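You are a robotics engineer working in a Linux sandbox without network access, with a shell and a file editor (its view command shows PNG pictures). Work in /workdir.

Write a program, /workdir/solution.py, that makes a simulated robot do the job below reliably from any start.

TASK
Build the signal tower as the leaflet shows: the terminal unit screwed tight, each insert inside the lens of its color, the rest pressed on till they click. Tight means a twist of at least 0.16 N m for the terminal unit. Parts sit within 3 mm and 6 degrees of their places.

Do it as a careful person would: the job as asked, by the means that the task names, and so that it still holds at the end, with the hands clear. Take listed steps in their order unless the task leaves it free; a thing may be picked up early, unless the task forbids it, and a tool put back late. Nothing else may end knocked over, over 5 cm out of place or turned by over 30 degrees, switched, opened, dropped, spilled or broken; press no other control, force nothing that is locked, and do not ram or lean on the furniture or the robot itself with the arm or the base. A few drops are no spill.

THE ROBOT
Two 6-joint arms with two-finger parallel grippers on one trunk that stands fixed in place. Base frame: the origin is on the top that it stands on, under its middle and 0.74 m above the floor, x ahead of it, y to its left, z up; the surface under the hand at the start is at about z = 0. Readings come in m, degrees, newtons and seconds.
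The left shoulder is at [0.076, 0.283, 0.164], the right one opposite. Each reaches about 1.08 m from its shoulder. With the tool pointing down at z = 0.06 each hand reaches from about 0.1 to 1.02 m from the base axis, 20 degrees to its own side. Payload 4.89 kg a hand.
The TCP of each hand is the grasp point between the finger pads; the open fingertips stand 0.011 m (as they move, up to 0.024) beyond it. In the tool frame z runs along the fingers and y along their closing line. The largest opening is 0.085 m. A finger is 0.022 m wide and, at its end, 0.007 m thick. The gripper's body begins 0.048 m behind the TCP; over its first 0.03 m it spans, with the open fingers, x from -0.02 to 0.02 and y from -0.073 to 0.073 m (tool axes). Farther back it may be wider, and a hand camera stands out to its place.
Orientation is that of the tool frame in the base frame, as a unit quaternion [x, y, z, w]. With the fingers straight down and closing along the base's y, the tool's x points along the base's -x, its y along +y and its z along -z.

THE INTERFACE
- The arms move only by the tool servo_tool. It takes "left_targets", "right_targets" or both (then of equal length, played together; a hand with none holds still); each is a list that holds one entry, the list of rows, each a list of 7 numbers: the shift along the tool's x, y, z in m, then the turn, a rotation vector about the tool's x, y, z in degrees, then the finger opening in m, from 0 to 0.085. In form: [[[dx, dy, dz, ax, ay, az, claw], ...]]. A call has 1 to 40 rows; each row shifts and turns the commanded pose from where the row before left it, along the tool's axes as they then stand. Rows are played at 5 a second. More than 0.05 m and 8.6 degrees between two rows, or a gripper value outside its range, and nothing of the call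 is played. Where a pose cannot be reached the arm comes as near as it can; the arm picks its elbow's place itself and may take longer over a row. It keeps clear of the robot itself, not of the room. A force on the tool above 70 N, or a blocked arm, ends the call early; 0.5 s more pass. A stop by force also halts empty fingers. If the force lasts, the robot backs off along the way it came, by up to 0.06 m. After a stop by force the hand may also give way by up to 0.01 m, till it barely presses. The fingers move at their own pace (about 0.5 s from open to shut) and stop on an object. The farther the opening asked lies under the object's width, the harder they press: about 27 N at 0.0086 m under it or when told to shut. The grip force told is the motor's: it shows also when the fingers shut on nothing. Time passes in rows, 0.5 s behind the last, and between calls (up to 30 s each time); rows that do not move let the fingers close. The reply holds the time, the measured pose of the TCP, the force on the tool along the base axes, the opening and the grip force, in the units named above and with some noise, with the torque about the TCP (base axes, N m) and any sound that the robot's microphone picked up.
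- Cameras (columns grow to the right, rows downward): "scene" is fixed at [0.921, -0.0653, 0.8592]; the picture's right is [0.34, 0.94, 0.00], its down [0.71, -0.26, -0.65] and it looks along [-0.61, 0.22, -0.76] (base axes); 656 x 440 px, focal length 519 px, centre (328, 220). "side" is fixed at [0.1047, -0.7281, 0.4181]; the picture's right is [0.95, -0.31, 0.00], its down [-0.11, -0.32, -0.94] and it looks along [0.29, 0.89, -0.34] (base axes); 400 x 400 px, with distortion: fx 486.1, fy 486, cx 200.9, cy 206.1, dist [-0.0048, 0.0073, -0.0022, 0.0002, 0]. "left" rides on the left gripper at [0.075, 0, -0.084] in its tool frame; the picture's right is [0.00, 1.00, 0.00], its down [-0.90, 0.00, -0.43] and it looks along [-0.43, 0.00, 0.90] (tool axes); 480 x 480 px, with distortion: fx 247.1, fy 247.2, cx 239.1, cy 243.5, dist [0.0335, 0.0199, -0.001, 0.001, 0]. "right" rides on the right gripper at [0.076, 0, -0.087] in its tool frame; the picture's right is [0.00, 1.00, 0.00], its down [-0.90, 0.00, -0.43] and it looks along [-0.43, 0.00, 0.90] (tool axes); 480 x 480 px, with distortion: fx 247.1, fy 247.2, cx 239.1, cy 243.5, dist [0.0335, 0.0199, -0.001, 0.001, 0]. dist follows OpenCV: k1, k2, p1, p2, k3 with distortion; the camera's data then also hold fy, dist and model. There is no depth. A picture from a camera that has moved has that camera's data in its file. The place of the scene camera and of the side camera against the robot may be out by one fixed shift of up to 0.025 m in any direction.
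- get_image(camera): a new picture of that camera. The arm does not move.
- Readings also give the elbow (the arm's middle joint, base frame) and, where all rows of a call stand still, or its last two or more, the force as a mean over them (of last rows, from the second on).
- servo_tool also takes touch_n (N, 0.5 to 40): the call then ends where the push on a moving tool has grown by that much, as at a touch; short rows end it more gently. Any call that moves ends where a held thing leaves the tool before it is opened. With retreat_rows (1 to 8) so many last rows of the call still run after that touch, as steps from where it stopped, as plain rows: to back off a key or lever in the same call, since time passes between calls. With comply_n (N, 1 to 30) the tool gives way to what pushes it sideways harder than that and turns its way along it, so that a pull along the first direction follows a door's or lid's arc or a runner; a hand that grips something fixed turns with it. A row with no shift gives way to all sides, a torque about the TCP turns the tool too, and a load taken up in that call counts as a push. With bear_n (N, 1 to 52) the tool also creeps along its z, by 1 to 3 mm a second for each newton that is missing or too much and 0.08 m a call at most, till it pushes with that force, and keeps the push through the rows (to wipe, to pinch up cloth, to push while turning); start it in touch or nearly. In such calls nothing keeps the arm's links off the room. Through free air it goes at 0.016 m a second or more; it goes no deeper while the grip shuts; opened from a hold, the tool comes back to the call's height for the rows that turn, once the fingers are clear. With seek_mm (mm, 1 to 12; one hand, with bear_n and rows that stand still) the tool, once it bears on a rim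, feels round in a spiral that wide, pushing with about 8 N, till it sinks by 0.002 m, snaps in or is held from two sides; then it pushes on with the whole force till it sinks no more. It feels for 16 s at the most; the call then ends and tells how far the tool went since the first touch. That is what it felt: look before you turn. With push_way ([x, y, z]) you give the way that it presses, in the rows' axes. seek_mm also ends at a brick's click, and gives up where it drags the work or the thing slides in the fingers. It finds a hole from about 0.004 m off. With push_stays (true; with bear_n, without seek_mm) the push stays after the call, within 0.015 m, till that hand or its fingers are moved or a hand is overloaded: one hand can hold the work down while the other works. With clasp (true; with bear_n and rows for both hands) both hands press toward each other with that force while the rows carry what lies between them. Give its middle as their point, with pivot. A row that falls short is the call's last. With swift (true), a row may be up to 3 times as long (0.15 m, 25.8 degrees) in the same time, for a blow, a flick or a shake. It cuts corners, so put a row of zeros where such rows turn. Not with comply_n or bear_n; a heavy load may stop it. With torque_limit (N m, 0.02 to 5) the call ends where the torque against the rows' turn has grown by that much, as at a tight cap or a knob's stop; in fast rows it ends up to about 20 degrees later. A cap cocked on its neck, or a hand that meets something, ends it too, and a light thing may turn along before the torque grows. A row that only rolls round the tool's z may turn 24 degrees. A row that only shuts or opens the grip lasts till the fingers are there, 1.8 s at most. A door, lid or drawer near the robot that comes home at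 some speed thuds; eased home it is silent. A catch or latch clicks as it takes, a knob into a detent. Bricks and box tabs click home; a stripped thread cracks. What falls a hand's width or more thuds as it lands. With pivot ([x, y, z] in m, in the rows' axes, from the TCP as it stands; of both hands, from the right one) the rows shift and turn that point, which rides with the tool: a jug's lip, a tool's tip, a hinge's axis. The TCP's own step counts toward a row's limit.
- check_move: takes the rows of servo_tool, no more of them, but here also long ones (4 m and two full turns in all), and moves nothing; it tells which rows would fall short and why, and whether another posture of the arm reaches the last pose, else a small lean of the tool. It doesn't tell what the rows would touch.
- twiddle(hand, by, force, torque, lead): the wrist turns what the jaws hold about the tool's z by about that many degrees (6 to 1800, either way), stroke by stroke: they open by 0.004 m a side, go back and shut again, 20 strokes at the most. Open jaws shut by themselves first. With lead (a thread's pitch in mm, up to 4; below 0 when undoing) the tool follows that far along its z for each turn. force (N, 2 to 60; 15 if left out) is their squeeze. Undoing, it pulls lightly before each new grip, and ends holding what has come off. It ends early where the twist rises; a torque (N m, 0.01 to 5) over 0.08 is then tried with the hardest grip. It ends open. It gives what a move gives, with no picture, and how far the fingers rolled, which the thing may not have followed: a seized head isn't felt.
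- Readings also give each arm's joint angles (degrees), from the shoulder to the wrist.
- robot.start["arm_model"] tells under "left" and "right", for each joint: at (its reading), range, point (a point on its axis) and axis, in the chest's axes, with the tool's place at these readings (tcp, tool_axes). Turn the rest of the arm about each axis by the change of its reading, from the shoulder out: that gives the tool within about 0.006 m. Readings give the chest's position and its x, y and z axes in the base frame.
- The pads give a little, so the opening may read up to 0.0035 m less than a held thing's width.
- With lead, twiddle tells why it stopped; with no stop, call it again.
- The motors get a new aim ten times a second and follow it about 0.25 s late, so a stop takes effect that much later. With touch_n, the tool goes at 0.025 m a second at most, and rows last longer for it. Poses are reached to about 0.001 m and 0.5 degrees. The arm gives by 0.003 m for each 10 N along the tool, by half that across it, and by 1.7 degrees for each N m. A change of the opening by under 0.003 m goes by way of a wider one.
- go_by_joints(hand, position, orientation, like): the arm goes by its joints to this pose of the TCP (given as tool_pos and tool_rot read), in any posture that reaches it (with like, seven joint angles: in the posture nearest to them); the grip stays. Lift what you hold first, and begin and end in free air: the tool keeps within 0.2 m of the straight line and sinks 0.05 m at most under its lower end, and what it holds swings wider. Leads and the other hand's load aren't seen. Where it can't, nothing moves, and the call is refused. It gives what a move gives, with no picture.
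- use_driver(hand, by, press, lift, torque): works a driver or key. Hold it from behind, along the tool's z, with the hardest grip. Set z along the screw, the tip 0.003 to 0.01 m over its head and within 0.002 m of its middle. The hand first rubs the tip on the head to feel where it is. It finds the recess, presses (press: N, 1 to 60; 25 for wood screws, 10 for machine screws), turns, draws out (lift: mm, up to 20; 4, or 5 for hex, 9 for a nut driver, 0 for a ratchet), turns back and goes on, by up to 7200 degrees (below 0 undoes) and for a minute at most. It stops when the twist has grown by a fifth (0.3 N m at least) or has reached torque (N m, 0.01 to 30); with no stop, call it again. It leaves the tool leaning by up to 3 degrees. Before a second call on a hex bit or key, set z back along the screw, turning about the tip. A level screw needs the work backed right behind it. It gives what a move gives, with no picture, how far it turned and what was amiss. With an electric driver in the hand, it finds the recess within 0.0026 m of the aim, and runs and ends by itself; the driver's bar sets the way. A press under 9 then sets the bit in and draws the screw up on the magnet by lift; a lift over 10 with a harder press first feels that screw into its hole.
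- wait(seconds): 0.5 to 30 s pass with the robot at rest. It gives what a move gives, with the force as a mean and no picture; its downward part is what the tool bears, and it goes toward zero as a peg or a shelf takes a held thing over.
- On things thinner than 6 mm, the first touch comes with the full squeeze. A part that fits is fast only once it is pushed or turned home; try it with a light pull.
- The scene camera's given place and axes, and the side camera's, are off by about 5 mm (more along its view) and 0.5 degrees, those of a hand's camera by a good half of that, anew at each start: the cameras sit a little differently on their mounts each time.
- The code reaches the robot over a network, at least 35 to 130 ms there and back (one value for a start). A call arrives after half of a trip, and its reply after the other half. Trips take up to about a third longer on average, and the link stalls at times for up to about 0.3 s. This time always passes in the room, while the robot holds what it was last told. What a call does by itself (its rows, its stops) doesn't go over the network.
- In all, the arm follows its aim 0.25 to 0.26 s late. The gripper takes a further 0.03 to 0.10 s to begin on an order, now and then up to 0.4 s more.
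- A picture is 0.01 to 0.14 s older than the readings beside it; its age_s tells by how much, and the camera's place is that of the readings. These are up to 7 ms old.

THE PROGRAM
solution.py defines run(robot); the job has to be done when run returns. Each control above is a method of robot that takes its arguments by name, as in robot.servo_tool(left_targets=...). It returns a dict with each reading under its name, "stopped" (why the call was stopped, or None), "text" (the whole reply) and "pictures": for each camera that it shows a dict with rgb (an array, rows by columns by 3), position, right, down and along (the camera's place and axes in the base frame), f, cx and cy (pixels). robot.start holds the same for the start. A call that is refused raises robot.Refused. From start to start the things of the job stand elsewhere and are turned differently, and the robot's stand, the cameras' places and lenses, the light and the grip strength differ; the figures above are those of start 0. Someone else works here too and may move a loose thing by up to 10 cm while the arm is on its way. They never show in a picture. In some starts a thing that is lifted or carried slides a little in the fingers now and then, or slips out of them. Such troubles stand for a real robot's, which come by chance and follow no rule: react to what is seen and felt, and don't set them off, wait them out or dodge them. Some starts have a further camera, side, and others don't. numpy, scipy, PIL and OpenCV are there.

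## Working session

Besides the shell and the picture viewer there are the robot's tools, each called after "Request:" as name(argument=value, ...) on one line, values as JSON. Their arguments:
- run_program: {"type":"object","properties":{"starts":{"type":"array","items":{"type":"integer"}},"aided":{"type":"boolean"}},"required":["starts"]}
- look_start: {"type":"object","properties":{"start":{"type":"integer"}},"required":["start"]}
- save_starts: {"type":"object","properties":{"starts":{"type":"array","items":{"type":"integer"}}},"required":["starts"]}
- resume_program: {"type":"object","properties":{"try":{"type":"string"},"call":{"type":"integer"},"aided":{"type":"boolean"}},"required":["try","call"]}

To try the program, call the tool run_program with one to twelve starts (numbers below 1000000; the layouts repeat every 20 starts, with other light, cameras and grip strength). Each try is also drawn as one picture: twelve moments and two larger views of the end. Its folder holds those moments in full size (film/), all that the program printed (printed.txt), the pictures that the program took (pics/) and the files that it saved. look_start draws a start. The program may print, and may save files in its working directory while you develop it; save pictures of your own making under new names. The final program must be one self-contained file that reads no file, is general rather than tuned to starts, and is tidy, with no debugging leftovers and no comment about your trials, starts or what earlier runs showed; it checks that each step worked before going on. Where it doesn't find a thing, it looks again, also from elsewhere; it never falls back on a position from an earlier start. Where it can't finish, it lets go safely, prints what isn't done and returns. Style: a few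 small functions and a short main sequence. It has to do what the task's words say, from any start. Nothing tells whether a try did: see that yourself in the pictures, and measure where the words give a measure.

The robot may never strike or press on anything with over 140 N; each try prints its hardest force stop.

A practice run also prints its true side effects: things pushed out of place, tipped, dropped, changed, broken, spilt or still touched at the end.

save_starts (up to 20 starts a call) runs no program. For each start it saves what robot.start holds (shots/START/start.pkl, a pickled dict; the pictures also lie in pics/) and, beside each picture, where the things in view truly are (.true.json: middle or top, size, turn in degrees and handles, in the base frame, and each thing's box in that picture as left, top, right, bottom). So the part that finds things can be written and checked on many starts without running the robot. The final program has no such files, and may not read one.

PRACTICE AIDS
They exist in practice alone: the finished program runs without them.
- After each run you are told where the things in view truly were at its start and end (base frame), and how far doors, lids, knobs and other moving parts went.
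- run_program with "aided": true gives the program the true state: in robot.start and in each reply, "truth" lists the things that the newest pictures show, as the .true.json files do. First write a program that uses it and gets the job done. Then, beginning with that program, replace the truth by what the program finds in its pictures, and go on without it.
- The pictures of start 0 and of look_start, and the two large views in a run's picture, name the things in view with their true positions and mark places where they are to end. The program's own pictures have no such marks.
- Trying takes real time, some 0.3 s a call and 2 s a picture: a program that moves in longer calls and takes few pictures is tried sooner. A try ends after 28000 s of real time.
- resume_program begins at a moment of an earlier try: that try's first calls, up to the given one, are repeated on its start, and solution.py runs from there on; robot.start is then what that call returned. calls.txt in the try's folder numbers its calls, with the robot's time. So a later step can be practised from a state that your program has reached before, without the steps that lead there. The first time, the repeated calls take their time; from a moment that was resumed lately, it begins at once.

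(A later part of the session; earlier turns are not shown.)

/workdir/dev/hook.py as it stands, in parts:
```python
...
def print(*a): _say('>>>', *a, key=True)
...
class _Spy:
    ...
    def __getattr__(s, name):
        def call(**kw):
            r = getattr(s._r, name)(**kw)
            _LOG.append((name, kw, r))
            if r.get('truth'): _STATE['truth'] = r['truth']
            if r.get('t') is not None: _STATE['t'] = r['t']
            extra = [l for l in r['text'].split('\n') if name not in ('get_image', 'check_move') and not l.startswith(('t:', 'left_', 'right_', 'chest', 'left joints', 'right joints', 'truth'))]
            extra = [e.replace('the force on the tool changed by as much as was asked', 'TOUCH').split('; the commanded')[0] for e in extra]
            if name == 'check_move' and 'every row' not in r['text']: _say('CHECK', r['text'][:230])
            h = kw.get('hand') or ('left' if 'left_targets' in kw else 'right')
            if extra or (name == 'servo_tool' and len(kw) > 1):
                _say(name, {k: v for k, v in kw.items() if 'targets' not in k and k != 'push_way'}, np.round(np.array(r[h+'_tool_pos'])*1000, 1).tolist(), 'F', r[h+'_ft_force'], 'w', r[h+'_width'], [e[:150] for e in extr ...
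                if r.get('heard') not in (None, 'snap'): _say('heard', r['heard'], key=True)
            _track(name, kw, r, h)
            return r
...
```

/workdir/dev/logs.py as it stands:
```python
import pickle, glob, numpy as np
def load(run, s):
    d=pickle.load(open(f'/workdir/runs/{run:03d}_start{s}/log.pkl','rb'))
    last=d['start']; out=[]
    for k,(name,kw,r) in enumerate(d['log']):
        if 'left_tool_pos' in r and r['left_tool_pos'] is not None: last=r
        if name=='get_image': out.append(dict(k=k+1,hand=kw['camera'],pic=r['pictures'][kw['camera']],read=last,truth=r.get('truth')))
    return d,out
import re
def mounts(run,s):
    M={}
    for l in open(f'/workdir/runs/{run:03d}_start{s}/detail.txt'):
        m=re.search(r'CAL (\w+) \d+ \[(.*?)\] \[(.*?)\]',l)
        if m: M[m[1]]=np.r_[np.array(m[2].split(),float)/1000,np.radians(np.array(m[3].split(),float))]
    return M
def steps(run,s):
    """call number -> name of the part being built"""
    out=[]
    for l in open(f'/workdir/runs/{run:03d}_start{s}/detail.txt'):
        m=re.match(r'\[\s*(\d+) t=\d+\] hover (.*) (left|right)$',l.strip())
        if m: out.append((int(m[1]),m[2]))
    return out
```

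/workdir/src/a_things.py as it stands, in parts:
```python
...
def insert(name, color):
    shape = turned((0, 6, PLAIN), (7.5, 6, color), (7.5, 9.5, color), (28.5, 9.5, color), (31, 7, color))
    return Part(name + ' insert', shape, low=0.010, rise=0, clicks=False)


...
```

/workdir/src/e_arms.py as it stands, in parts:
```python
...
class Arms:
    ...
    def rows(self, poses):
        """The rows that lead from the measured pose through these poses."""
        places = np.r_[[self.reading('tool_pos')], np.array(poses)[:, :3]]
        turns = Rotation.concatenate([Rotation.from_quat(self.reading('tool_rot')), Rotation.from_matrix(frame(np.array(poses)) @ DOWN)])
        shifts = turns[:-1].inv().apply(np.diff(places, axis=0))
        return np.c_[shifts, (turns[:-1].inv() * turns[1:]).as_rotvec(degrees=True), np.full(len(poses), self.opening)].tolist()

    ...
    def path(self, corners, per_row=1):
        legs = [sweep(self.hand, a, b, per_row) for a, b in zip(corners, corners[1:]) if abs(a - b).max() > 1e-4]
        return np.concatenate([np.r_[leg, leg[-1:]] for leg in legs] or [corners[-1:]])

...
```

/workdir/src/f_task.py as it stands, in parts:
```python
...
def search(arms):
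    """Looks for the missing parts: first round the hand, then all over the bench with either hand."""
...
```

```bash
cd /workdir && echo 16; grep -B8 -A12 "not home" runs/019_start16/detail.txt | cut -c1-300; echo 11; grep -B8 -A6 "fell short" runs/019_start11/detail.txt | cut -c1-300;  grep -B4 -A4 "not where" runs/019_start11/detail.txt | cut -c1-200
```

```text
16
[310 t=665] servo_tool {} [263.9, -93.7, 255.5] F [0.9, 0.5, -0.2] w 0.0772 ['head pan, tilt: [-15.6, 61.6]']
[310 t=665] top top cap  left
[311 t=666] servo_tool {} [263.3, -92.4, 300.0] F [0.3, 0.2, -0.2] w 0.0772 ['head pan, tilt: [-15.6, 61.6]']
[312 t=668] servo_tool {} [261.3, -101.1, 300.2] F [0.1, 0.6, -0.7] w 0.0 ['head pan, tilt: [-15.6, 61.6]']
[313 t=670] servo_tool {} [260.2, -99.9, 288.1] F [-0.2, -0.4, 0.9] w 0.0 ['head pan, tilt: [-15.6, 61.6]']
[314 t=671] servo_tool {} [259.9, -100.0, 291.6] F [-0.5, 0.1, 0.0] w 0.0 ['head pan, tilt: [-15.6, 61.6]']
[315 t=674] servo_tool {'touch_n': 17} [261.4, -100.4, 277.2] F [0.2, 0.5, 3.4] w 0.0 ['head pan, tilt: [-15.6, 61.6]', 'stopped in row 12 (left hand): TOUCH']
[316 t=675] servo_tool {} [261.6, -100.3, 338.9] F [0.3, -0.3, 0.8] w 0.0 ['head pan, tilt: [-15.6, 61.6]']
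[316 t=675] >>> the top cap is not home; trying again
[317 t=676] servo_tool {} [261.7, -100.5, 340.1] F [-0.5, -0.2, 0.2] w 0.0 ['head pan, tilt: [-15.6, 61.6]']
[317 t=676] hover top cap  left
[319 t=680] servo_tool {} [259.1, -99.6, 331.7] F [0.0, 0.0, -1.0] w 0.0847 ['head pan, tilt: [-15.6, 61.6]']
[319 t=680]   hover -> left [  0.2603  -0.1      0.2569 300.       0.    ]
[320 t=680]   fine pick top cap [256.0, -97.7, 243.2] err [-0.0, 0.3, 1.2] true tilt 10 moved [-4.4, 2.2, 0.0, 0.0, 0.0] q 0.82
[321 t=681] servo_tool {} [259.0, -99.6, 331.6] F [0.0, 0.3, -0.8] w 0.0768 ['head pan, tilt: [-15.6, 61.6]']
[322 t=682] servo_tool {} [257.6, -96.9, 314.2] F [0.7, 0.0, -0.1] w 0.0768 ['head pan, tilt: [-15.6, 61.6]']
[323 t=685] servo_tool {'touch_n': 5} [255.1, -97.8, 257.6] F [0.3, 0.0, -0.6] w 0.0768 ['head pan, tilt: [-15.6, 61.6]']
[324 t=686] servo_tool {} [256.0, -98.1, 256.8] F [-0.3, -0.5, 0.5] w 0.0768 ['head pan, tilt: [-15.6, 61.6]']
[325 t=686]   fine pick top cap [257.3, -98.4, 243.2] err [1.3, -0.4, 1.2] true tilt 10 moved [1.4, -0.7, 0.0, 0.0, 0.0] q 0.72
[326 t=687] servo_tool {} [255.9, -98.1, 257.0] F [-0.8, 0.2, 0.8] w 0.0534 ['head pan, tilt: [-15.6, 61.6]']
[327 t=689] servo_tool {} [255.6, -97.3, 330.8] F [-0.7, 0.4, 0.2] w 0.053 ['head pan, tilt: [-15.6, 61.6]']
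11
[298 t=624] top red lens  left
[303 t=632] servo_tool {'touch_n': 17} [260.2, -0.6, 229.3] F [0.4, 1.0, 1.7] w 0.0001 ['stopped in row 14 (left hand): TOUCH']
[304 t=633] === BUILD buzzer  left
[304 t=633] hover buzzer  left
[306 t=638]   hover -> left [  0.2386   0.318    0.0278  15.     -15.    ]
[307 t=638]   fine pick buzzer [235.0, 316.7, 18.5] err [-0.0, -0.3, -0.5] moved [-0.2, -0.4, 0.0, 0.0, 0.0] q 0.91
[310 t=642] servo_tool {'touch_n': 5} [238.0, 318.4, 53.7] F [-1.1, 1.0, 0.8] w 0.0772 ["left hand out of reach, approached as far as the arm can: row 7 (row 7: the arm would meet the robot's body; short by 0.004 m and 0.0 degrees)"]
[311 t=643] servo_tool {} [238.0, 318.4, 53.7] F [0.1, -1.3, -0.1] w 0.0772 ["left hand out of reach, approached as far as the arm can: row 1 (row 1: the arm would meet the robot's body; short by 0.013 m and 0.0 degrees)"]
[311 t=643] >>> the left arm fell short; trying again
[312 t=644] hover buzzer  left
[313 t=644] CHECK left hand would fall short: row 3 (row 3: the arm would meet the robot's body; short by 0.017 m and 0.0 degrees; no clear posture reaches the last pose from here; it does with the tool turned by [-4.0, 14.0, 0.0] degrees about the
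[315 t=647]   hover -> left [  0.2385   0.3167   0.0278   0.     -15.    ]
[316 t=647]   fine pick buzzer [235.1, 317.0, 18.5] err [0.1, -0.0, -0.5] moved [0.1, 0.3, 0.0, 0.0, 0.0] q 0.89
[319 t=652] servo_tool {'touch_n': 5} [238.5, 317.4, 28.6] F [0.3, 0.2, -0.6] w 0.0771 []
[321 t=653]   fine pick buzzer [235.0, 316.5, 18.5] err [-0.0, -0.5, -0.5] moved [-0.1, -0.5, 0.0, 0.0, 0.0] q 0.83
[268 t=558] hover red lens  right
[274 t=584]   hover -> left [  0.264   -0.304    0.0357 300.       0.    ]
[275 t=584]   fine pick red lens [250.7, -357.1, 25.5] err [6.7, 24.9, -0.5] moved [-13.3, -53.1, 0.0, 0.0, 0.0] q 0.86
[275 t=584]   find red lens [250.8, -357.3, 25.5] err [6.8, 24.7, -0.5]
[275 t=584] >>> the red lens is not where it was; trying again
[276 t=587] hover red lens  left
[278 t=590]   hover -> left [  0.2526  -0.3543   0.0378 240.      15.    ]
[279 t=590]   fine pick red lens [244.2, -382.3, 25.5] err [0.2, -0.3, -0.5] moved [-6.6, -24.9, 0.0, 0.0, 0.0] q 0.85
[279 t=590]   find red lens [243.7, -383.1, 25.5] err [-0.3, -1.1, -0.5]
[279 t=590] >>> the red lens is not where it was; trying again
[280 t=592] hover red lens  left
[282 t=595]   hover -> left [  0.2462  -0.3806   0.0378 225.      15.    ]
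[283 t=595]   fine pick red lens [244.2, -382.0, 25.5] err [0.2, -0.0, -0.5] moved [0.6, 1.1, 0.0, 0.0, 0.0] q 0.85
[286 t=600] servo_tool {'touch_n': 5} [246.7, -380.9, 37.9] F [-0.8, -0.6, 0.7] w 0.0775 []
```

```bash
cd /workdir && awk '/\[24[0-9] /,/\[41[0-3] /' runs/019_start14/detail.txt | grep -v "'touch_n': 5" | cut -c1-230
```

```text
[240 t=500] servo_tool {'bear_n': 7, 'seek_mm': 6} [315.4, 53.0, 189.4] F [-3.5, 1.2, 7.4] w 0.0191 ['the left tool went since the first touch: [0.0053, 0.0028, 0.0018]', 'head pan, tilt: [-12.6, 62.9]']
[240 t=500] >>> the red insert does not go into its place; trying again
[241 t=502] servo_tool {} [316.0, 52.0, 262.7] F [0.4, -0.1, 0.7] w 0.0191 ['head pan, tilt: [-12.6, 62.9]']
[241 t=502] SETDOWN red insert left
[243 t=504] servo_tool {} [457.5, -62.4, 105.1] F [-0.2, 0.0, -0.2] w 0.0191 ['head pan, tilt: [-12.6, 62.9]']
[243 t=504]     TRACK slide red insert [ 0.3 -0.1 17.6  0.7] -> [-0.7 -0.2 20.1 -0.2] tcp [458. -62. 105.] 
[244 t=505] servo_tool {} [461.1, -64.4, 61.0] F [0.2, -0.1, 0.2] w 0.0191 ['head pan, tilt: [-12.6, 62.9]']
[245 t=509] servo_tool {'touch_n': 3} [460.7, -64.5, 35.8] F [0.2, 0.5, -0.7] w 0.0191 ['head pan, tilt: [-12.6, 62.9]', 'stopped in row 15 (left hand): TOUCH']
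[246 t=510] servo_tool {} [460.7, -64.5, 35.8] F [0.6, 0.6, -0.2] w 0.0427 ['head pan, tilt: [-12.6, 62.9]']
[247 t=511] servo_tool {} [460.2, -65.4, 111.1] F [0.3, -0.1, 0.1] w 0.0427 ['head pan, tilt: [-12.6, 62.9]']
[247 t=511] hover red insert  left
[249 t=514] servo_tool {} [460.0, -63.1, 109.0] F [0.5, -0.5, -0.9] w 0.0852 ['head pan, tilt: [-12.6, 62.9]']
[249 t=514]   hover -> left [  0.46   -0.064   0.034 315.      0.   ]
[250 t=514]   fine pick red insert [461.0, -65.2, 15.5] err [0.0, -0.2, -0.5] moved [1.0, -1.2, 0.0, 0.0, 0.0] q 0.80
[251 t=515] servo_tool {} [460.0, -63.1, 109.1] F [-1.1, 0.1, 0.0] w 0.0433 ['head pan, tilt: [-12.6, 62.9]']
[252 t=516] servo_tool {} [461.9, -63.7, 83.8] F [0.7, 0.0, 1.0] w 0.0433 ['head pan, tilt: [-12.6, 62.9]']
[254 t=520] servo_tool {} [461.2, -64.8, 33.7] F [0.4, 0.5, -0.4] w 0.0433 ['head pan, tilt: [-12.6, 62.9]']
[255 t=520]   fine pick red insert [460.5, -64.3, 15.5] err [-0.5, 0.7, -0.5] moved [-0.5, 1.0, 0.0, 0.0, 0.0] q 0.70
[256 t=522] servo_tool {} [461.1, -64.8, 33.7] F [0.6, 0.4, 0.4] w 0.0187 ['head pan, tilt: [-12.6, 62.9]']
[257 t=523] servo_tool {} [460.9, -63.5, 109.1] F [0.0, 0.5, 0.4] w 0.0 ['head pan, tilt: [-12.6, 62.9]']
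[257 t=523] >>> the red insert slipped out of the fingers; trying again
[258 t=524] servo_tool {} [460.7, -64.0, 112.0] F [-0.1, 0.0, 0.0] w 0.0 ['head pan, tilt: [-12.6, 62.9]', 'stopped in row 2 (left hand): the held thing left the tool']
[259 t=525] wait {'seconds': 0.5} [-252.3, -636.6, 379.2] F [0.8, -0.3, 0.1] w 0.0846 ['head pan, tilt: [-12.6, 62.9]']
[259 t=525] >>> the left arm was stopped: stopped in row 2 (left hand): the held thing left the tool; the commanded pose is now the measured one; trying again
[260 t=526] servo_tool {} [459.4, -62.0, 185.1] F [0.2, -0.3, 0.4] w 0.0 ['head pan, tilt: [-12.6, 62.9]']
[260 t=526] SEARCH  left
[262 t=529] servo_tool {} [538.8, 7.0, 293.6] F [-0.2, -0.2, 0.1] w 0.0848 ['head pan, tilt: [-12.6, 62.9]']
[265 t=533] servo_tool {} [378.5, 1.8, 296.3] F [-0.8, 0.1, -0.2] w 0.0848 ['head pan, tilt: [-12.6, 62.9]']
[268 t=537] servo_tool {} [408.0, -153.9, 292.1] F [0.4, 0.7, -0.4] w 0.0848 ['head pan, tilt: [-12.6, 62.9]']
[269 t=537]   find red insert [462.4, -64.2, 15.5] err [-0.6, -1.2, -0.5]
[269 t=537] hover red insert  left
[271 t=544] servo_tool {} [464.2, -66.3, 109.5] F [0.3, 0.1, -0.8] w 0.0848 ['head pan, tilt: [-12.6, 62.9]']
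[271 t=544]   hover -> left [  0.4624  -0.0642   0.034  315.       0.    ]
[272 t=544]   fine pick red insert [462.7, -63.7, 15.5] err [-0.3, -0.7, -0.5] moved [0.3, 0.5, 0.0, 0.0, 0.0] q 0.81
[273 t=546] servo_tool {} [464.2, -66.3, 109.6] F [0.0, -0.6, -0.3] w 0.043 ['head pan, tilt: [-12.6, 62.9]']
[274 t=547] servo_tool {} [463.5, -62.7, 83.7] F [0.3, -0.4, 0.1] w 0.043 ['head pan, tilt: [-12.6, 62.9]']
[276 t=550] servo_tool {} [462.7, -63.7, 34.2] F [-0.4, 0.4, 0.3] w 0.043 ['head pan, tilt: [-12.6, 62.9]']
[277 t=550]   fine pick red insert [462.6, -63.1, 15.5] err [-0.4, -0.1, -0.5] moved [-0.1, 0.6, 0.0, 0.0, 0.0] q 0.72
[278 t=551] servo_tool {} [462.7, -63.7, 34.2] F [0.6, -0.5, 0.0] w 0.0187 ['head pan, tilt: [-12.6, 62.9]']
[279 t=553] servo_tool {} [463.5, -64.2, 107.3] F [-0.3, 0.1, -0.3] w 0.0187 ['head pan, tilt: [-12.6, 62.9]']
[281 t=555] servo_tool {} [309.5, 50.8, 263.6] F [-0.7, -0.8, 0.0] w 0.0187 ['head pan, tilt: [-12.6, 62.9]']
[282 t=556] servo_tool {} [310.4, 51.5, 227.6] F [1.0, 0.9, 0.2] w 0.0187 ['head pan, tilt: [-12.6, 62.9]']
[283 t=558] servo_tool {} [309.6, 49.7, 218.9] F [-0.4, 0.0, -0.3] w 0.0187 ['head pan, tilt: [-12.6, 62.9]']
[284 t=559] servo_tool {} [310.0, 50.3, 217.7] F [0.0, 0.6, 0.2] w 0.0187 ['head pan, tilt: [-12.6, 62.9]']
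[285 t=562] servo_tool {'touch_n': 6} [309.1, 50.2, 197.5] F [-0.3, -0.7, -0.3] w 0.0187 ['head pan, tilt: [-12.6, 62.9]', 'stopped in row 13 (left hand): TOUCH']
[286 t=568] servo_tool {'bear_n': 7, 'seek_mm': 6} [309.2, 48.7, 188.7] F [-0.1, 0.0, 0.5] w 0.0187 ['the left tool went since the first touch: [0.0002, -0.0021, -0.0089]', 'head pan, tilt: [-12.6, 62.9]', 'stopped in row 2 (left 
[287 t=570] servo_tool {} [309.2, 48.7, 188.6] F [0.1, -0.2, 0.6] w 0.0428 ['head pan, tilt: [-12.6, 62.9]']
[287 t=570] top red insert  left
[288 t=571] servo_tool {} [310.3, 48.1, 239.7] F [0.5, -0.4, 0.0] w 0.0428 ['head pan, tilt: [-12.6, 62.9]']
[289 t=572] servo_tool {} [309.6, 50.5, 234.6] F [0.1, 0.2, 0.6] w 0.0 ['head pan, tilt: [-12.6, 62.9]']
[290 t=574] servo_tool {} [308.9, 51.0, 226.9] F [-0.1, -0.3, -0.6] w 0.0 ['head pan, tilt: [-12.6, 62.9]']
[291 t=575] servo_tool {} [309.7, 50.8, 226.9] F [0.0, 0.0, -0.4] w 0.0 ['head pan, tilt: [-12.6, 62.9]']
[292 t=578] servo_tool {'touch_n': 7} [310.4, 50.4, 209.4] F [-0.7, 0.5, 0.4] w 0.0 ['head pan, tilt: [-12.6, 62.9]', 'stopped in row 12 (left hand): TOUCH']
[293 t=579] servo_tool {} [309.6, 52.5, 281.8] F [0.6, -0.5, 0.2] w 0.0 ['head pan, tilt: [-12.6, 62.9]']
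[293 t=579] === BUILD red lens  left
[293 t=579] hover red lens  left
[295 t=583] servo_tool {} [396.1, -322.5, 112.1] F [0.2, 0.1, 0.0] w 0.0849 ['head pan, tilt: [-12.6, 62.9]']
[295 t=583]   hover -> left [  0.3991  -0.3203   0.0357 300.       0.    ]
[296 t=583]   fine pick red lens [398.8, -319.9, 25.5] err [-0.2, 0.1, -0.5] moved [-0.2, 0.4, 0.0, 0.0, 0.0] q 0.85
[297 t=584] servo_tool {} [396.0, -322.4, 111.9] F [-0.2, 0.1, 0.1] w 0.0769 ['head pan, tilt: [-12.6, 62.9]']
[298 t=586] servo_tool {} [401.3, -320.5, 80.8] F [-1.3, -0.8, 0.4] w 0.0769 ['head pan, tilt: [-12.6, 62.9]']
[300 t=589] servo_tool {} [397.8, -319.1, 35.7] F [0.4, 0.0, 1.1] w 0.0769 ['head pan, tilt: [-12.6, 62.9]']
[301 t=589]   fine pick red lens [399.1, -320.3, 25.5] err [0.1, -0.3, -0.5] moved [0.3, -0.4, 0.0, 0.0, 0.0] q 0.87
[302 t=591] servo_tool {} [397.7, -319.5, 36.0] F [1.0, -0.1, 0.4] w 0.0536 ['head pan, tilt: [-12.6, 62.9]']
[303 t=593] servo_tool {} [400.6, -320.5, 109.1] F [-0.5, 0.0, -0.6] w 0.0 ['head pan, tilt: [-12.6, 62.9]', 'stopped in row 3 (left hand): the held thing left the tool']
[304 t=594] wait {'seconds': 0.5} [-252.3, -636.6, 379.2] F [1.2, 0.2, -0.1] w 0.0846 ['head pan, tilt: [-12.6, 62.9]']
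[304 t=594] >>> the red lens slipped out of the fingers; trying again
[305 t=595] servo_tool {} [400.9, -318.5, 184.5] F [-0.2, -0.5, 0.0] w 0.0 ['head pan, tilt: [-12.6, 62.9]']
[305 t=595] SEARCH  left
[307 t=599] servo_tool {} [497.2, -276.9, 293.7] F [-0.6, -0.4, 0.9] w 0.0851 ['head pan, tilt: [-12.6, 62.9]']
[310 t=603] servo_tool {} [340.3, -231.3, 293.7] F [0.3, -0.2, -0.6] w 0.0851 ['head pan, tilt: [-12.6, 62.9]']
[311 t=603]   find red lens [307.6, -378.7, 25.5] yaw 0 lean 180.0 err [0.6, 2.3, -0.5] true tilt 180
[311 t=603] hover red lens  left
[313 t=608] servo_tool {} [312.6, -369.9, 113.2] F [0.3, 0.0, -0.2] w 0.0851 ['head pan, tilt: [-12.6, 62.9]']
[313 t=608]   hover -> left [  0.3125  -0.3704   0.0374 240.      45.    ]
[314 t=608]   fine pick red lens [308.4, -379.3, 25.5] yaw 0 lean 180.0 err [1.4, 1.7, -0.5] true tilt 180 moved [0.7, -0.5, 0.0, 0.0, 0.0] q 0.83
[315 t=610] servo_tool {} [312.6, -369.9, 113.0] F [0.0, 0.5, -0.4] w 0.0771 ['head pan, tilt: [-12.6, 62.9]']
[316 t=611] servo_tool {} [313.4, -372.4, 82.9] F [0.0, -0.3, -0.6] w 0.0771 ['head pan, tilt: [-12.6, 62.9]']
[318 t=614] servo_tool {} [314.2, -370.5, 38.2] F [0.0, -0.1, -0.4] w 0.0771 ['head pan, tilt: [-12.6, 62.9]']
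[319 t=614]   fine pick red lens [306.7, -382.1, 25.5] yaw 0 lean 180.0 err [-0.3, -1.1, -0.5] true tilt 180 moved [-1.7, -2.9, 0.0, 0.0, 0.0] q -0.08
[319 t=614] >>> the red lens is not between the fingers; trying again
[320 t=616] servo_tool {} [313.1, -372.0, 113.2] F [-0.1, -0.4, -0.3] w 0.0771 ['head pan, tilt: [-12.6, 62.9]']
[320 t=616] hover red lens  left
[322 t=618] servo_tool {} [313.0, -370.3, 112.2] F [0.0, 0.1, 0.2] w 0.085 ['head pan, tilt: [-12.6, 62.9]']
[322 t=618]   hover -> left [  0.3132  -0.3709   0.0374 240.      45.    ]
[323 t=618]   fine pick red lens [308.8, -379.0, 25.5] yaw 0 lean 180.0 err [1.8, 2.0, -0.5] true tilt 180 moved [0.5, 0.3, 0.0, 0.0, 0.0] q 0.83
[324 t=620] servo_tool {} [313.0, -370.3, 112.2] F [-0.4, 0.2, -0.9] w 0.0775 ['head pan, tilt: [-12.6, 62.9]']
[325 t=621] servo_tool {} [312.0, -371.0, 81.7] F [0.0, 0.3, -0.5] w 0.0775 ['head pan, tilt: [-12.6, 62.9]']
[327 t=624] servo_tool {} [314.6, -370.6, 37.5] F [0.4, 0.7, 0.1] w 0.0775 ['head pan, tilt: [-12.6, 62.9]']
[328 t=624]   fine pick red lens [307.0, -382.1, 25.5] yaw 0 lean 180.0 err [-0.0, -1.1, -0.5] true tilt 180 moved [-1.9, -3.1, 0.0, 0.0, 0.0] q -0.07
[328 t=624] >>> the red lens is not between the fingers; trying again
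[329 t=625] servo_tool {} [314.4, -369.4, 111.9] F [-0.4, -1.1, 0.3] w 0.0775 ['head pan, tilt: [-12.6, 62.9]']
[329 t=625] hover red lens  left
[331 t=628] servo_tool {} [314.1, -371.5, 112.2] F [0.7, 0.0, 0.1] w 0.085 ['head pan, tilt: [-12.6, 62.9]']
[331 t=628]   hover -> left [  0.3137  -0.3706   0.0374 240.      45.    ]
[332 t=628]   fine pick red lens [308.5, -379.5, 25.5] yaw 0 lean 180.0 err [1.5, 1.5, -0.5] true tilt 180 moved [-0.3, -0.4, 0.0, 0.0, 0.0] q 0.84
[333 t=629] servo_tool {} [314.0, -371.6, 112.7] F [-0.3, -0.2, -0.1] w 0.0773 ['head pan, tilt: [-12.6, 62.9]']
[334 t=630] servo_tool {} [312.4, -370.2, 83.3] F [-0.6, 0.6, -0.3] w 0.0773 ['head pan, tilt: [-12.6, 62.9]']
[336 t=634] servo_tool {} [312.6, -371.2, 38.2] F [-0.3, 0.2, 0.5] w 0.0773 ['head pan, tilt: [-12.6, 62.9]']
[337 t=634]   fine pick red lens [310.0, -374.9, 25.5] yaw 0 lean 180.0 err [3.0, 6.1, -0.5] true tilt 180 moved [1.5, 4.6, 0.0, 0.0, 0.0] q 0.43
[338 t=636] servo_tool {} [312.4, -371.1, 38.1] F [-0.1, -0.2, -0.3] w 0.054 ['head pan, tilt: [-12.6, 62.9]']
[339 t=637] servo_tool {} [311.7, -371.4, 114.1] F [-0.3, -0.6, -0.4] w 0.054 ['head pan, tilt: [-12.6, 62.9]']
[339 t=637] SETDOWN red lens left
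[341 t=646] servo_tool {} [327.8, -369.7, 109.8] F [0.6, -0.3, -0.6] w 0.0444 ['head pan, tilt: [-12.6, 62.9]']
[341 t=646]     TRACK slide red lens [  1.3  -0.2  17.2 135.4] -> [-101.     2.7   -0.4   -6.5] tcp [ 328. -370.  110.] 
[342 t=647] servo_tool {} [327.4, -370.0, 81.3] F [-0.7, -0.5, -0.5] w 0.0 ['head pan, tilt: [-12.6, 62.9]', 'stopped in row 2 (left hand): the held thing left the tool']
[342 t=647]     TRACK slide red lens [-101.     2.7   -0.4   -6.5] -> [-102.9    7.3  -27.1   44.5] tcp [ 327. -370.   81.] 
[343 t=648] wait {'seconds': 0.5} [-252.4, -636.6, 379.2] F [-0.8, -0.9, 0.3] w 0.0846 ['head pan, tilt: [-12.6, 62.9]']
[343 t=648] >>> the red lens slipped out of the fingers; trying again
[344 t=650] servo_tool {} [327.1, -368.9, 157.4] F [0.3, -1.0, 0.0] w 0.0 ['head pan, tilt: [-12.6, 62.9]']
[344 t=650] SEARCH  left
[346 t=653] servo_tool {} [279.5, -275.9, 293.0] F [0.8, 0.2, -0.3] w 0.0852 ['head pan, tilt: [-12.6, 62.9]']
[347 t=653]   find red lens [403.8, -317.4, 26.5] yaw 235 lean 90.0 err [0.8, 0.6, -0.5] true tilt 90
[347 t=653] hover red lens  left
[349 t=658] servo_tool {} [407.7, -309.9, 112.2] F [-0.3, 0.5, 0.0] w 0.0852 ['head pan, tilt: [-12.6, 62.9]']
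[349 t=658]   hover -> left [  0.4091  -0.3097   0.0384 235.2406  30.    ]
[350 t=658]   fine pick red lens [404.3, -317.0, 26.5] yaw 241 lean 90.0 err [1.3, 1.0, -0.5] true tilt 90 moved [0.5, 0.5, 0.0, 6.1, 0.0] q 0.85
[351 t=660] servo_tool {} [407.4, -309.8, 112.2] F [0.1, 1.0, 0.5] w 0.0771 ['head pan, tilt: [-12.6, 62.9]']
[352 t=661] servo_tool {} [408.0, -310.0, 84.1] F [-0.5, -0.2, 0.3] w 0.0771 ['head pan, tilt: [-12.6, 62.9]']
[354 t=664] servo_tool {} [408.7, -308.4, 39.1] F [-0.3, -1.0, -0.5] w 0.0771 ['head pan, tilt: [-12.6, 62.9]']
[355 t=664]   fine pick red lens [403.7, -318.7, 26.5] yaw 243 lean 90.0 err [0.7, -0.7, -0.5] true tilt 90 moved [-0.6, -1.7, 0.0, 1.7, 0.0] q 0.89
[356 t=666] servo_tool {} [408.7, -308.8, 39.1] F [-0.6, 0.0, -0.4] w 0.0535 ['head pan, tilt: [-12.6, 62.9]']
[357 t=667] servo_tool {} [409.4, -308.8, 115.7] F [0.2, 0.4, -0.8] w 0.0535 ['head pan, tilt: [-12.6, 62.9]']
[359 t=671] servo_tool {} [308.1, 37.2, 262.8] F [0.0, -0.1, -0.3] w 0.0535 ['head pan, tilt: [-12.6, 62.9]']
[359 t=671]     TRACK slide red lens [-3.6  0.1 16.8 60. ] -> [ -4.    0.6  16.7 -60. ] tcp [308.  37. 263.] 
[360 t=672] servo_tool {} [305.2, 39.7, 226.4] F [-0.2, 0.1, -0.5] w 0.0535 ['head pan, tilt: [-12.6, 62.9]']
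[361 t=674] servo_tool {} [306.9, 38.8, 218.4] F [0.1, -0.1, -0.4] w 0.0535 ['head pan, tilt: [-12.6, 62.9]']
[362 t=674] servo_tool {} [306.7, 37.8, 218.2] F [-0.1, 0.5, -1.1] w 0.0535 ['head pan, tilt: [-12.6, 62.9]']
[363 t=678] servo_tool {'touch_n': 6} [306.9, 37.1, 196.0] F [-0.5, 1.0, -0.9] w 0.0535 ['head pan, tilt: [-12.6, 62.9]', 'stopped in row 14 (left hand): TOUCH']
[364 t=681] servo_tool {'bear_n': 17, 'seek_mm': 6} [307.0, 37.4, 190.7] F [-0.4, 0.3, -0.6] w 0.0535 ['the left tool went since the first touch: [0.0003, 0.0005, -0.0047]', 'head pan, tilt: [-12.6, 62.9]', 'heard: snap', 'stopped
[365 t=682] servo_tool {} [307.0, 37.4, 190.7] F [0.6, 0.6, -1.4] w 0.0767 ['head pan, tilt: [-12.6, 62.9]']
[365 t=682] top red lens  left
[366 t=684] servo_tool {} [307.9, 38.7, 259.9] F [-0.2, 0.2, 0.8] w 0.0767 ['head pan, tilt: [-12.6, 62.9]']
[367 t=686] servo_tool {} [309.1, 48.6, 254.6] F [0.6, -0.4, -1.0] w 0.0 ['head pan, tilt: [-12.6, 62.9]']
[368 t=688] servo_tool {} [308.2, 51.0, 245.4] F [-0.3, 0.0, 0.0] w 0.0 ['head pan, tilt: [-12.6, 62.9]']
[369 t=689] servo_tool {} [310.2, 49.5, 247.1] F [-1.1, -0.8, 1.1] w 0.0 ['head pan, tilt: [-12.6, 62.9]']
[370 t=693] servo_tool {'touch_n': 17} [312.2, 51.2, 228.9] F [0.2, 0.0, 2.2] w 0.0 ['head pan, tilt: [-12.6, 62.9]', 'stopped in row 16 (left hand): TOUCH']
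[371 t=694] servo_tool {} [310.4, 50.5, 304.3] F [-1.2, -0.6, 0.3] w 0.0 ['head pan, tilt: [-12.6, 62.9]']
[371 t=694] === BUILD buzzer  left
[371 t=694] hover buzzer  left
[373 t=698] servo_tool {} [226.2, 153.7, 100.7] F [0.1, -1.1, 0.1] w 0.0854 ['head pan, tilt: [-12.6, 62.9]']
[373 t=698]   hover -> left [  0.2274   0.1537   0.0257 330.       0.    ]
[374 t=698]   fine pick buzzer [226.7, 154.0, 18.5] err [-0.3, -0.0, -0.5] moved [-0.6, 0.2, 0.0, 0.0, 0.0] q 0.81
[375 t=699] servo_tool {} [226.3, 153.6, 100.7] F [-0.5, 0.3, -0.5] w 0.0774 ['head pan, tilt: [-12.6, 62.9]']
[376 t=700] servo_tool {} [227.7, 154.0, 81.5] F [0.3, -0.6, 0.5] w 0.0774 ['head pan, tilt: [-12.6, 62.9]']
[378 t=704] servo_tool {} [226.6, 154.4, 25.7] F [0.5, -0.9, -0.7] w 0.0774 ['head pan, tilt: [-12.6, 62.9]']
[379 t=704]   fine pick buzzer [226.6, 154.3, 18.5] err [-0.4, 0.3, -0.5] moved [-0.1, 0.3, 0.0, 0.0, 0.0] q 0.62
[380 t=706] servo_tool {} [226.5, 154.4, 25.7] F [0.2, -0.8, 0.5] w 0.0536 ['head pan, tilt: [-12.6, 62.9]']
[381 t=707] servo_tool {} [227.6, 155.6, 102.1] F [-0.1, -0.5, -1.5] w 0.0536 ['head pan, tilt: [-12.6, 62.9]']
[383 t=710] servo_tool {} [307.6, 51.2, 296.7] F [-0.1, -0.1, -0.6] w 0.0536 ['head pan, tilt: [-12.6, 62.9]']
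[384 t=711] servo_tool {} [309.6, 49.5, 262.5] F [0.7, -0.1, -1.0] w 0.0536 ['head pan, tilt: [-12.6, 62.9]']
[385 t=713] servo_tool {} [310.7, 50.1, 254.3] F [-0.7, 0.8, -0.5] w 0.0536 ['head pan, tilt: [-12.6, 62.9]']
[386 t=714] servo_tool {} [308.8, 51.8, 254.0] F [0.3, 0.3, 0.2] w 0.0536 ['head pan, tilt: [-12.6, 62.9]']
[387 t=717] servo_tool {'touch_n': 6} [310.8, 50.9, 227.3] F [0.2, 0.3, -0.3] w 0.0536 ['head pan, tilt: [-12.6, 62.9]', 'stopped in row 17 (left hand): TOUCH']
[388 t=720] servo_tool {'bear_n': 17, 'seek_mm': 6} [310.1, 50.4, 221.0] F [-1.4, 0.0, 0.6] w 0.0536 ['the left tool went since the first touch: [-0.0002, -0.0004, -0.0036]', 'head pan, tilt: [-12.6, 62.9]', 'heard: snap', 'stoppe
[388 t=720]     TRACK slide buzzer [-1.5  0.1  7.1 -0.4] -> [-1.   0.1  4.  -0.2] tcp [310.  50. 221.] 
[389 t=721] servo_tool {} [310.1, 50.4, 220.9] F [-1.1, -0.5, -0.3] w 0.0776 ['head pan, tilt: [-12.6, 62.9]']
[389 t=721] top buzzer  left
[390 t=722] servo_tool {} [308.4, 49.9, 291.4] F [0.0, 0.5, 0.4] w 0.0776 ['head pan, tilt: [-12.6, 62.9]']
[391 t=723] servo_tool {} [310.5, 49.9, 282.6] F [0.2, -0.5, 0.4] w 0.0001 ['head pan, tilt: [-12.6, 62.9]']
[392 t=724] servo_tool {} [311.2, 50.7, 277.8] F [0.2, 0.2, 0.6] w 0.0001 ['head pan, tilt: [-12.6, 62.9]']
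[393 t=725] servo_tool {} [309.0, 50.8, 276.1] F [-1.0, 0.2, -0.5] w 0.0001 ['head pan, tilt: [-12.6, 62.9]']
[394 t=729] servo_tool {'touch_n': 17} [310.8, 49.8, 259.0] F [-0.8, 0.2, 1.3] w 0.0001 ['head pan, tilt: [-12.6, 62.9]', 'stopped in row 14 (left hand): TOUCH']
[395 t=730] servo_tool {} [309.2, 47.7, 334.2] F [0.2, 0.0, 0.1] w 0.0001 ['head pan, tilt: [-12.6, 62.9]']
[395 t=730] === BUILD top cap  left
[395 t=730] hover top cap  left
[397 t=734] servo_tool {} [239.9, -242.8, 97.1] F [0.2, 0.7, -0.6] w 0.0854 ['head pan, tilt: [-12.6, 62.9]']
[397 t=734]   hover -> left [  0.2405  -0.2417   0.0237 300.       0.    ]
[398 t=734]   fine pick top cap [240.6, -242.2, 10.0] err [-0.4, -0.2, 0.0] moved [0.1, -0.5, 0.0, 0.0, 0.0] q 0.94
[399 t=735] servo_tool {} [240.1, -242.6, 97.3] F [-0.3, 0.3, -0.4] w 0.0772 ['head pan, tilt: [-12.6, 62.9]']
[400 t=736] servo_tool {} [241.4, -242.0, 82.6] F [-0.4, 0.6, 1.1] w 0.0772 ['head pan, tilt: [-12.6, 62.9]']
[402 t=740] servo_tool {} [240.7, -241.5, 24.2] F [0.3, -0.2, -0.3] w 0.0772 ['head pan, tilt: [-12.6, 62.9]']
[403 t=740]   fine pick top cap [240.6, -241.5, 10.0] err [-0.4, 0.5, 0.0] moved [-0.0, 0.7, 0.0, 0.0, 0.0] q 0.66
[404 t=742] servo_tool {} [240.6, -241.5, 24.1] F [0.1, -0.4, 0.4] w 0.0538 ['head pan, tilt: [-12.6, 62.9]']
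[405 t=743] servo_tool {} [241.1, -239.0, 99.1] F [0.3, -0.2, -0.1] w 0.0538 ['head pan, tilt: [-12.6, 62.9]']
[407 t=746] servo_tool {} [308.1, 47.7, 327.2] F [-1.1, -0.3, -0.4] w 0.0538 ['head pan, tilt: [-12.6, 62.9]']
[408 t=747] servo_tool {} [308.9, 50.8, 290.1] F [0.4, 0.9, 0.3] w 0.0538 ['head pan, tilt: [-12.6, 62.9]']
[409 t=749] servo_tool {} [310.7, 51.5, 281.4] F [0.3, 0.4, -0.1] w 0.0538 ['head pan, tilt: [-12.6, 62.9]']
[410 t=750] servo_tool {} [309.7, 51.7, 282.4] F [0.2, 0.1, -0.1] w 0.0538 ['head pan, tilt: [-12.6, 62.9]']
```

```bash
cd /workdir && sed -i "s/'left joints', 'right joints', 'truth'/'left joints', 'right joints', 'truth', 'head pan'/" dev/hook.py && cat > tmp/n1.py <<'E'
import sys; sys.path.insert(0,'dev')
from logs import *
from scipy.spatial.transform import Rotation as Ro
np.set_printoptions(suppress=True,precision=2,linewidth=200)
rec=[]
for s in (0,5,10,11,13,14,15,16,17,18,19):
    d,P=load(19,s); cmd={}; ok={}; pe={}
    for h in('left','right'): cmd[h]=(np.array(d['start'][h+'_tool_pos']),Ro.from_quat(d['start'][h+'_tool_rot'])); ok[h]=False; pe[h]=None
    for k,(name,kw,r) in enumerate(d['log']):
        if name not in('servo_tool','twiddle'): continue
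        h=kw.get('hand') or ('left' if 'left_targets' in kw else 'right')
        m=(np.array(r[h+'_tool_pos']),Ro.from_quat(r[h+'_tool_rot']))
        if name=='twiddle' or r['stopped'] or 'bear_n' in kw or 'out of reach' in r['text']:
            cmd[h]=m; ok[h]='now the measured' in (r['stopped'] or ''); pe[h]=None; continue
        p,R=cmd[h]; rows=np.array(kw[h+'_targets'][0])
        for row in rows: p=p+R.apply(row[:3]); R=R*Ro.from_rotvec(row[3:6],degrees=True)
        cmd[h]=(p,R); e=(m[0]-p)*1000; er=(m[1]*R.inv()).as_rotvec(degrees=True)
        if s==14 and 386<=k<=411: print(k+1,len(rows),'%.1f'%(np.linalg.norm(rows[-1,:3])*1000),e,er,ok[h])
        if pe[h] is not None: rec.append((s,h=='left',len(rows),np.linalg.norm(rows[-1,:3])*1000,np.linalg.norm(rows[:,:3],axis=1).sum()*1000,*(e-pe[h])))
        pe[h]=e
rec=np.array(rec)
import pickle; pickle.dump(rec,open('tmp/noise.pkl','wb'))
E
python3 tmp/n1.py
```

```text
389 1 0.0 [ 0.   0.  -0.1] [0. 0. 0.] True
390 3 22.7 [-1.7 -0.5  2.3] [ 0.36 -0.04  0.  ] True
391 1 6.6 [-1.04 -1.02 -0.1 ] [ 0.25 -0.01  0.  ] True
392 4 1.4 [ 0.32 -0.76  0.71] [0.17 0.13 0.  ] True
393 1 1.6 [-0.53 -0.42 -0.19] [0.06 0.16 0.  ] True
395 4 18.7 [-1.6 -2.1  0.2] [ 0.28 -0.63 -0.  ] False
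397 12 0.0 [ 0.38 -1.99 -3.6 ] [ 0.16 -0.16 -0.16] False
399 1 0.0 [ 0.58 -1.79 -3.4 ] [ 0.16 -0.16 -0.16] False
400 1 16.6 [ 1.39 -1.52 -1.5 ] [ 0.35 -0.28 -0.26] False
401 12 4.9 [ 0.34  0.08 -0.91] [ 0.2  -0.32 -0.  ] False
402 1 1.9 [ 0.41  0.81 -0.4 ] [ 0.04 -0.36  0.25] False
404 1 0.0 [ 0.31  0.81 -0.5 ] [ 0.04 -0.36 -0.11] False
405 3 25.0 [ 0.34  3.26 -0.5 ] [ 0.02 -0.32 -0.11] False
407 11 0.0 [-1.6  -0.04  0.09] [ 0.37 -0.5   0.1 ] False
408 2 18.6 [-1.66  0.22  0.12] [ 0.17 -0.52  0.19] False
409 6 1.3 [-0.17  0.95 -0.58] [ 0.11 -0.47 -0.19] False
410 1 1.7 [ 0.24  1.87 -0.29] [ 0.05 -0.42 -0.09] False
```

```bash
cd /workdir && cat > tmp/n1.py <<'E'
import sys,re; sys.path.insert(0,'dev')
from logs import *
from scipy.spatial.transform import Rotation as Ro
np.set_printoptions(suppress=True,precision=2,linewidth=200)
rec=[]
for s in (0,5,10,11,13,14,15,16,17,18,19):
    d,P=load(19,s); cmd={}; ok={}; pe={}
    for h in('left','right'): cmd[h]=(np.array(d['start'][h+'_tool_pos']),Ro.from_quat(d['start'][h+'_tool_rot'])); ok[h]=False; pe[h]=np.zeros(3)
    for k,(name,kw,r) in enumerate(d['log']):
        if name not in('servo_tool','twiddle'): continue
        h=kw.get('hand') or ('left' if 'left_targets' in kw else 'right')
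        m=(np.array(r[h+'_tool_pos']),Ro.from_quat(r[h+'_tool_rot'])); st=r['stopped'] or ''
        if name=='twiddle' or 'now the measured' in st or 'bear_n' in kw or 'out of reach' in r['text']:
            cmd[h]=m; ok[h]='now the measured' in st; pe[h]=np.zeros(3); continue
        p,R=cmd[h]; rows=np.array(kw[h+'_targets'][0])
        if st: rows=rows[:int(re.search(r'row (\d+)',st)[1])]
        for row in rows: step=R.apply(row[:3]); p=p+step; R=R*Ro.from_rotvec(row[3:6],degrees=True)
        if st: u=step/np.linalg.norm(step); p=p+u*((m[0]-p)@u)
        cmd[h]=(p,R); e=(m[0]-p)*1000
        L=np.linalg.norm(rows[:,:3],axis=1)*1000
        if ok[h] and L.sum()>0 and not np.abs(rows[:,3:6]).sum()>20: rec.append((s,h=='left',len(rows),L[-1],L.sum(),bool(st),*e,*pe[h]))
        if np.abs(rows[:,3:6]).sum()>20 or L.sum()>150: ok[h]=False
        pe[h]=e
rec=np.array(rec)
for lo,hi in((0,1),(1,1.7),(1.7,3),(3,10),(10,30)):
  for st in (0,1):
    q=rec[(rec[:,3]>=lo)&(rec[:,3]<hi)&(rec[:,5]==st)]
    if len(q)>3: print(lo,hi,'stopped' if st else '',len(q),'rms e',np.sqrt((q[:,6:9]**2).mean(0)),'rms change',np.sqrt(((q[:,6:9]-q[:,9:12])**2).mean(0)),'prev',np.sqrt((q[:,9:12]**2).mean(0)),'corr %.2f'%np.corrcoef(q[:,6:8].ravel(),q[:,9:11].ravel())[0,1])
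for s in np.unique(rec[:,0]):
    q=rec[(rec[:,0]==s)&(rec[:,3]<3)]; print(s,len(q),q[:,1].mean(),np.sqrt((q[:,6:8]**2).mean()))
E
python3 tmp/n1.py
```

```text
0 1  77 rms e [0.9  0.8  1.06] rms change [1.05 0.93 1.04] prev [0.71 0.73 0.76] corr 0.21
1 1.7  104 rms e [0.53 0.48 0.62] rms change [0.65 0.65 0.6 ] prev [0.67 0.58 0.69] corr 0.36
1.7 3  15 rms e [0.49 0.65 0.83] rms change [0.43 0.4  0.68] prev [0.59 0.57 1.12] corr 0.76
1.7 3 stopped 73 rms e [0.57 0.66 0.02] rms change [0.73 0.67 0.59] prev [0.5  0.49 0.59] corr 0.26
3 10  68 rms e [0.73 0.63 0.7 ] rms change [0.58 0.56 0.66] prev [0.94 0.86 0.86] corr 0.76
10 30  158 rms e [0.98 0.98 0.98] rms change [1.04 0.97 0.97] prev [0.4  0.45 0.26] corr 0.20
0.0 25 0.0 0.45185946159962814
5.0 16 0.0 0.5294333794976195
10.0 26 0.0 0.4913502325449093
11.0 27 0.14814814814814814 0.5382840373854847
13.0 25 0.12 0.6689601827777236
14.0 26 0.8461538461538461 0.851059475967969
15.0 21 0.47619047619047616 0.5689654056542888
16.0 27 0.5185185185185185 0.8872270091872332
17.0 28 0.0 0.6990391499923637
18.0 23 0.2608695652173913 0.5667920837558196
19.0 25 0.0 0.7057045462643539
```

```bash
cd /workdir && for s in 14 16 19; do echo == $s; awk '/BUILD top cap/,/cpu/' runs/019_start$s/detail.txt | grep "touch_n': 6\|bear_n\|>>>\|TRACK\|17}" | sed "s/'head pan[^']*', //; s/, 'head pan[^']*'//; s/the left tool went since the first touch//" | cut -c1-200; done; python3 dev/tower.py 19 14 | awk '$1>405' | cut -c1-170 | grep -v "servo {} " 
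```

```text
== 14
[411 t=754] servo_tool {'touch_n': 6} [308.8, 50.4, 253.7] F [0.2, -0.8, 0.5] w 0.0538 ['stopped in row 19 (left hand): TOUCH']
[412 t=771] servo_tool {'bear_n': 17, 'seek_mm': 6} [313.7, 50.0, 253.2] F [-2.0, 1.1, 7.0] w 0.0538 [': [0.0055, -0.0004, -0.0002]']
[412 t=771] >>> the top cap does not go into its place; trying again
[435 t=805] servo_tool {'touch_n': 6} [311.3, 48.9, 252.9] F [0.5, -0.9, 2.0] w 0.0536 ['stopped in row 17 (left hand): TOUCH']
[436 t=822] servo_tool {'bear_n': 17, 'seek_mm': 6} [310.2, 54.4, 252.2] F [-0.9, -1.9, 10.3] w 0.0536 [': [-0.0011, 0.0055, -0.0004]']
[436 t=822] >>> the top cap does not go into its place; trying again
[459 t=856] servo_tool {'touch_n': 6} [309.4, 49.9, 256.7] F [0.7, -0.9, -0.3] w 0.0535 ['stopped in row 15 (left hand): TOUCH']
[459 t=856]     TRACK slide top cap [-0.6  0.2 13.2 -0.2] -> [ 0.4 -0.2 12.7  4.9] tcp [309.  50. 257.] 6
[460 t=874] servo_tool {'bear_n': 17, 'seek_mm': 6} [312.9, 54.4, 252.2] F [-1.4, 0.6, 7.2] w 0.0535 [': [0.0037, 0.0041, 0.0]']
[460 t=874]     TRACK slide top cap [ 0.4 -0.2 12.7  4.9] -> [-0.3 -0.2 12.2  0.6] tcp [313.  54. 252.] 
[460 t=874] >>> the top cap does not go into its place; trying again
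[480 t=902]     TRACK slide top cap [-1.6 -0.2 13.  -0.2] -> [-0.5 -0.1 11.  -0.1] tcp [309.  50. 290.] 
[483 t=908] servo_tool {'touch_n': 6} [308.7, 50.1, 256.3] F [0.1, -0.5, 0.8] w 0.0534 ['stopped in row 15 (left hand): TOUCH']
[484 t=918] servo_tool {'bear_n': 17, 'seek_mm': 6} [307.7, 50.8, 249.1] F [0.2, -0.2, 1.5] w 0.0534 [': [-0.0014, 0.0007, -0.0069]', 'heard: snap', 'stopped in row 2 (left hand): it sank and bears ag
[490 t=928] servo_tool {'touch_n': 17} [310.6, 49.6, 272.1] F [0.6, 0.5, 1.7] w 0.0 ['stopped in row 15 (left hand): TOUCH']
[491 t=929] >>> The signal tower is built.
== 16
[308 t=654] servo_tool {'touch_n': 6} [266.0, -95.9, 261.7] F [-0.2, -0.9, 1.3] w 0.0533 ['stopped in row 14 (left hand): TOUCH']
[309 t=664] servo_tool {'bear_n': 17, 'seek_mm': 6} [263.9, -93.7, 255.6] F [0.0, 1.1, 0.9] w 0.0532 [': [-0.0023, 0.0026, -0.0057]', 'stopped in row 2 (left hand): it sank and bears again, or is held
[309 t=664]     TRACK slide top cap [  0.2  -0.3  18.2 -28.8] -> [ -0.8  -0.   16.6 -22.1] tcp [264. -94. 256.] 
[315 t=674] servo_tool {'touch_n': 17} [261.4, -100.4, 277.2] F [0.2, 0.5, 3.4] w 0.0 ['stopped in row 12 (left hand): TOUCH']
[316 t=675] >>> the top cap is not home; trying again
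[333 t=697] servo_tool {'touch_n': 6} [259.5, -100.7, 257.2] F [-0.2, 0.3, 1.2] w 0.053 ['stopped in row 15 (left hand): TOUCH']
[334 t=700] servo_tool {'bear_n': 17, 'seek_mm': 6} [260.2, -100.2, 252.8] F [-0.3, 1.5, 1.5] w 0.0537 [': [0.0003, 0.0007, -0.0036]', 'heard: snap', 'stopped in row 2 (left hand): it sank and bears a
[334 t=700]     TRACK slide top cap [ 0.1  0.5 15.8  5.7] -> [-0.6 -0.2 14.8 -1.4] tcp [ 260. -100.  253.] 
[340 t=710] servo_tool {'touch_n': 17} [260.5, -100.1, 272.1] F [-0.4, 0.3, 1.6] w 0.0 ['stopped in row 14 (left hand): TOUCH']
[341 t=711] >>> The signal tower is built.
== 19
[302 t=599] >>> the top cap is not between the fingers; trying again
[306 t=602] >>> the top cap is not where it was; trying again
[323 t=626] servo_tool {'touch_n': 6} [309.7, 50.0, 253.0] F [0.6, 0.3, 1.0] w 0.0536 ['stopped in row 18 (right hand): TOUCH']
[324 t=643] servo_tool {'bear_n': 17, 'seek_mm': 6} [315.7, 48.6, 253.2] F [-1.9, 0.2, 6.4] w 0.0536 ['the right tool went since the first touch: [0.0061, -0.0016, 0.0003]']
[324 t=643] >>> the top cap does not go into its place; trying again
[347 t=677] servo_tool {'touch_n': 6} [309.2, 50.0, 258.5] F [0.4, -0.5, 0.3] w 0.0534 ['stopped in row 16 (right hand): TOUCH']
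[348 t=687] servo_tool {'bear_n': 17, 'seek_mm': 6} [312.0, 50.5, 250.8] F [-0.9, -0.9, 1.4] w 0.0534 ['the right tool went since the first touch: [0.0027, 0.0005, -0.0074]', 'heard: snap', 'stopped i
[354 t=697] servo_tool {'touch_n': 17} [308.7, 49.9, 272.5] F [-0.9, 0.7, 1.3] w 0.0 ['stopped in row 15 (right hand): TOUCH']
[355 t=698] >>> The signal tower is built.
411 servo {'touch_n': 6} (0,0,52|0) (0,0,92|0) (0,0,136|0) (0,0,180|0) (0,0,217|0) (-1,0,240|0) 
412 servo {'bear_n': 17, 'seek_mm': 6} (0,0,52|0) (1,0,92|1) (2,0,136|1) (3,0,180|1) (3,0,217|1) (4,0,240|1) 
435 servo {'touch_n': 6} (0,0,52|0) (0,0,92|0) (0,0,136|0) (1,-1,180|0) (1,-1,217|0) (1,-1,240|1) 
436 servo {'bear_n': 17, 'seek_mm': 6} (0,0,52|0) (0,1,92|1) (0,2,136|1) (0,3,180|1) (0,4,217|1) (0,5,240|1) 
459 servo {'touch_n': 6} (0,0,52|0) (0,0,92|0) (0,0,136|0) (0,1,180|0) (-1,1,217|0) (-1,0,244|5) 
460 servo {'bear_n': 17, 'seek_mm': 6} (0,0,52|0) (0,0,92|2) (1,2,136|2) (2,3,180|2) (3,3,217|2) (3,4,240|1) 
483 servo {'touch_n': 6} (0,0,52|0) (0,0,92|1) (1,1,136|1) (2,2,180|1) (3,2,217|1) (0,-1,245|0) 
484 servo {'bear_n': 17, 'seek_mm': 6} (0,0,52|0) (0,0,92|0) (-1,0,136|0) (-1,0,180|0) (-1,0,217|1) (-1,0,238|1) snap
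490 servo {'touch_n': 17} (0,0,52|0) (0,0,92|0) (0,0,136|0) (0,0,180|0) (0,0,217|0) (0,0,238|0) 
```

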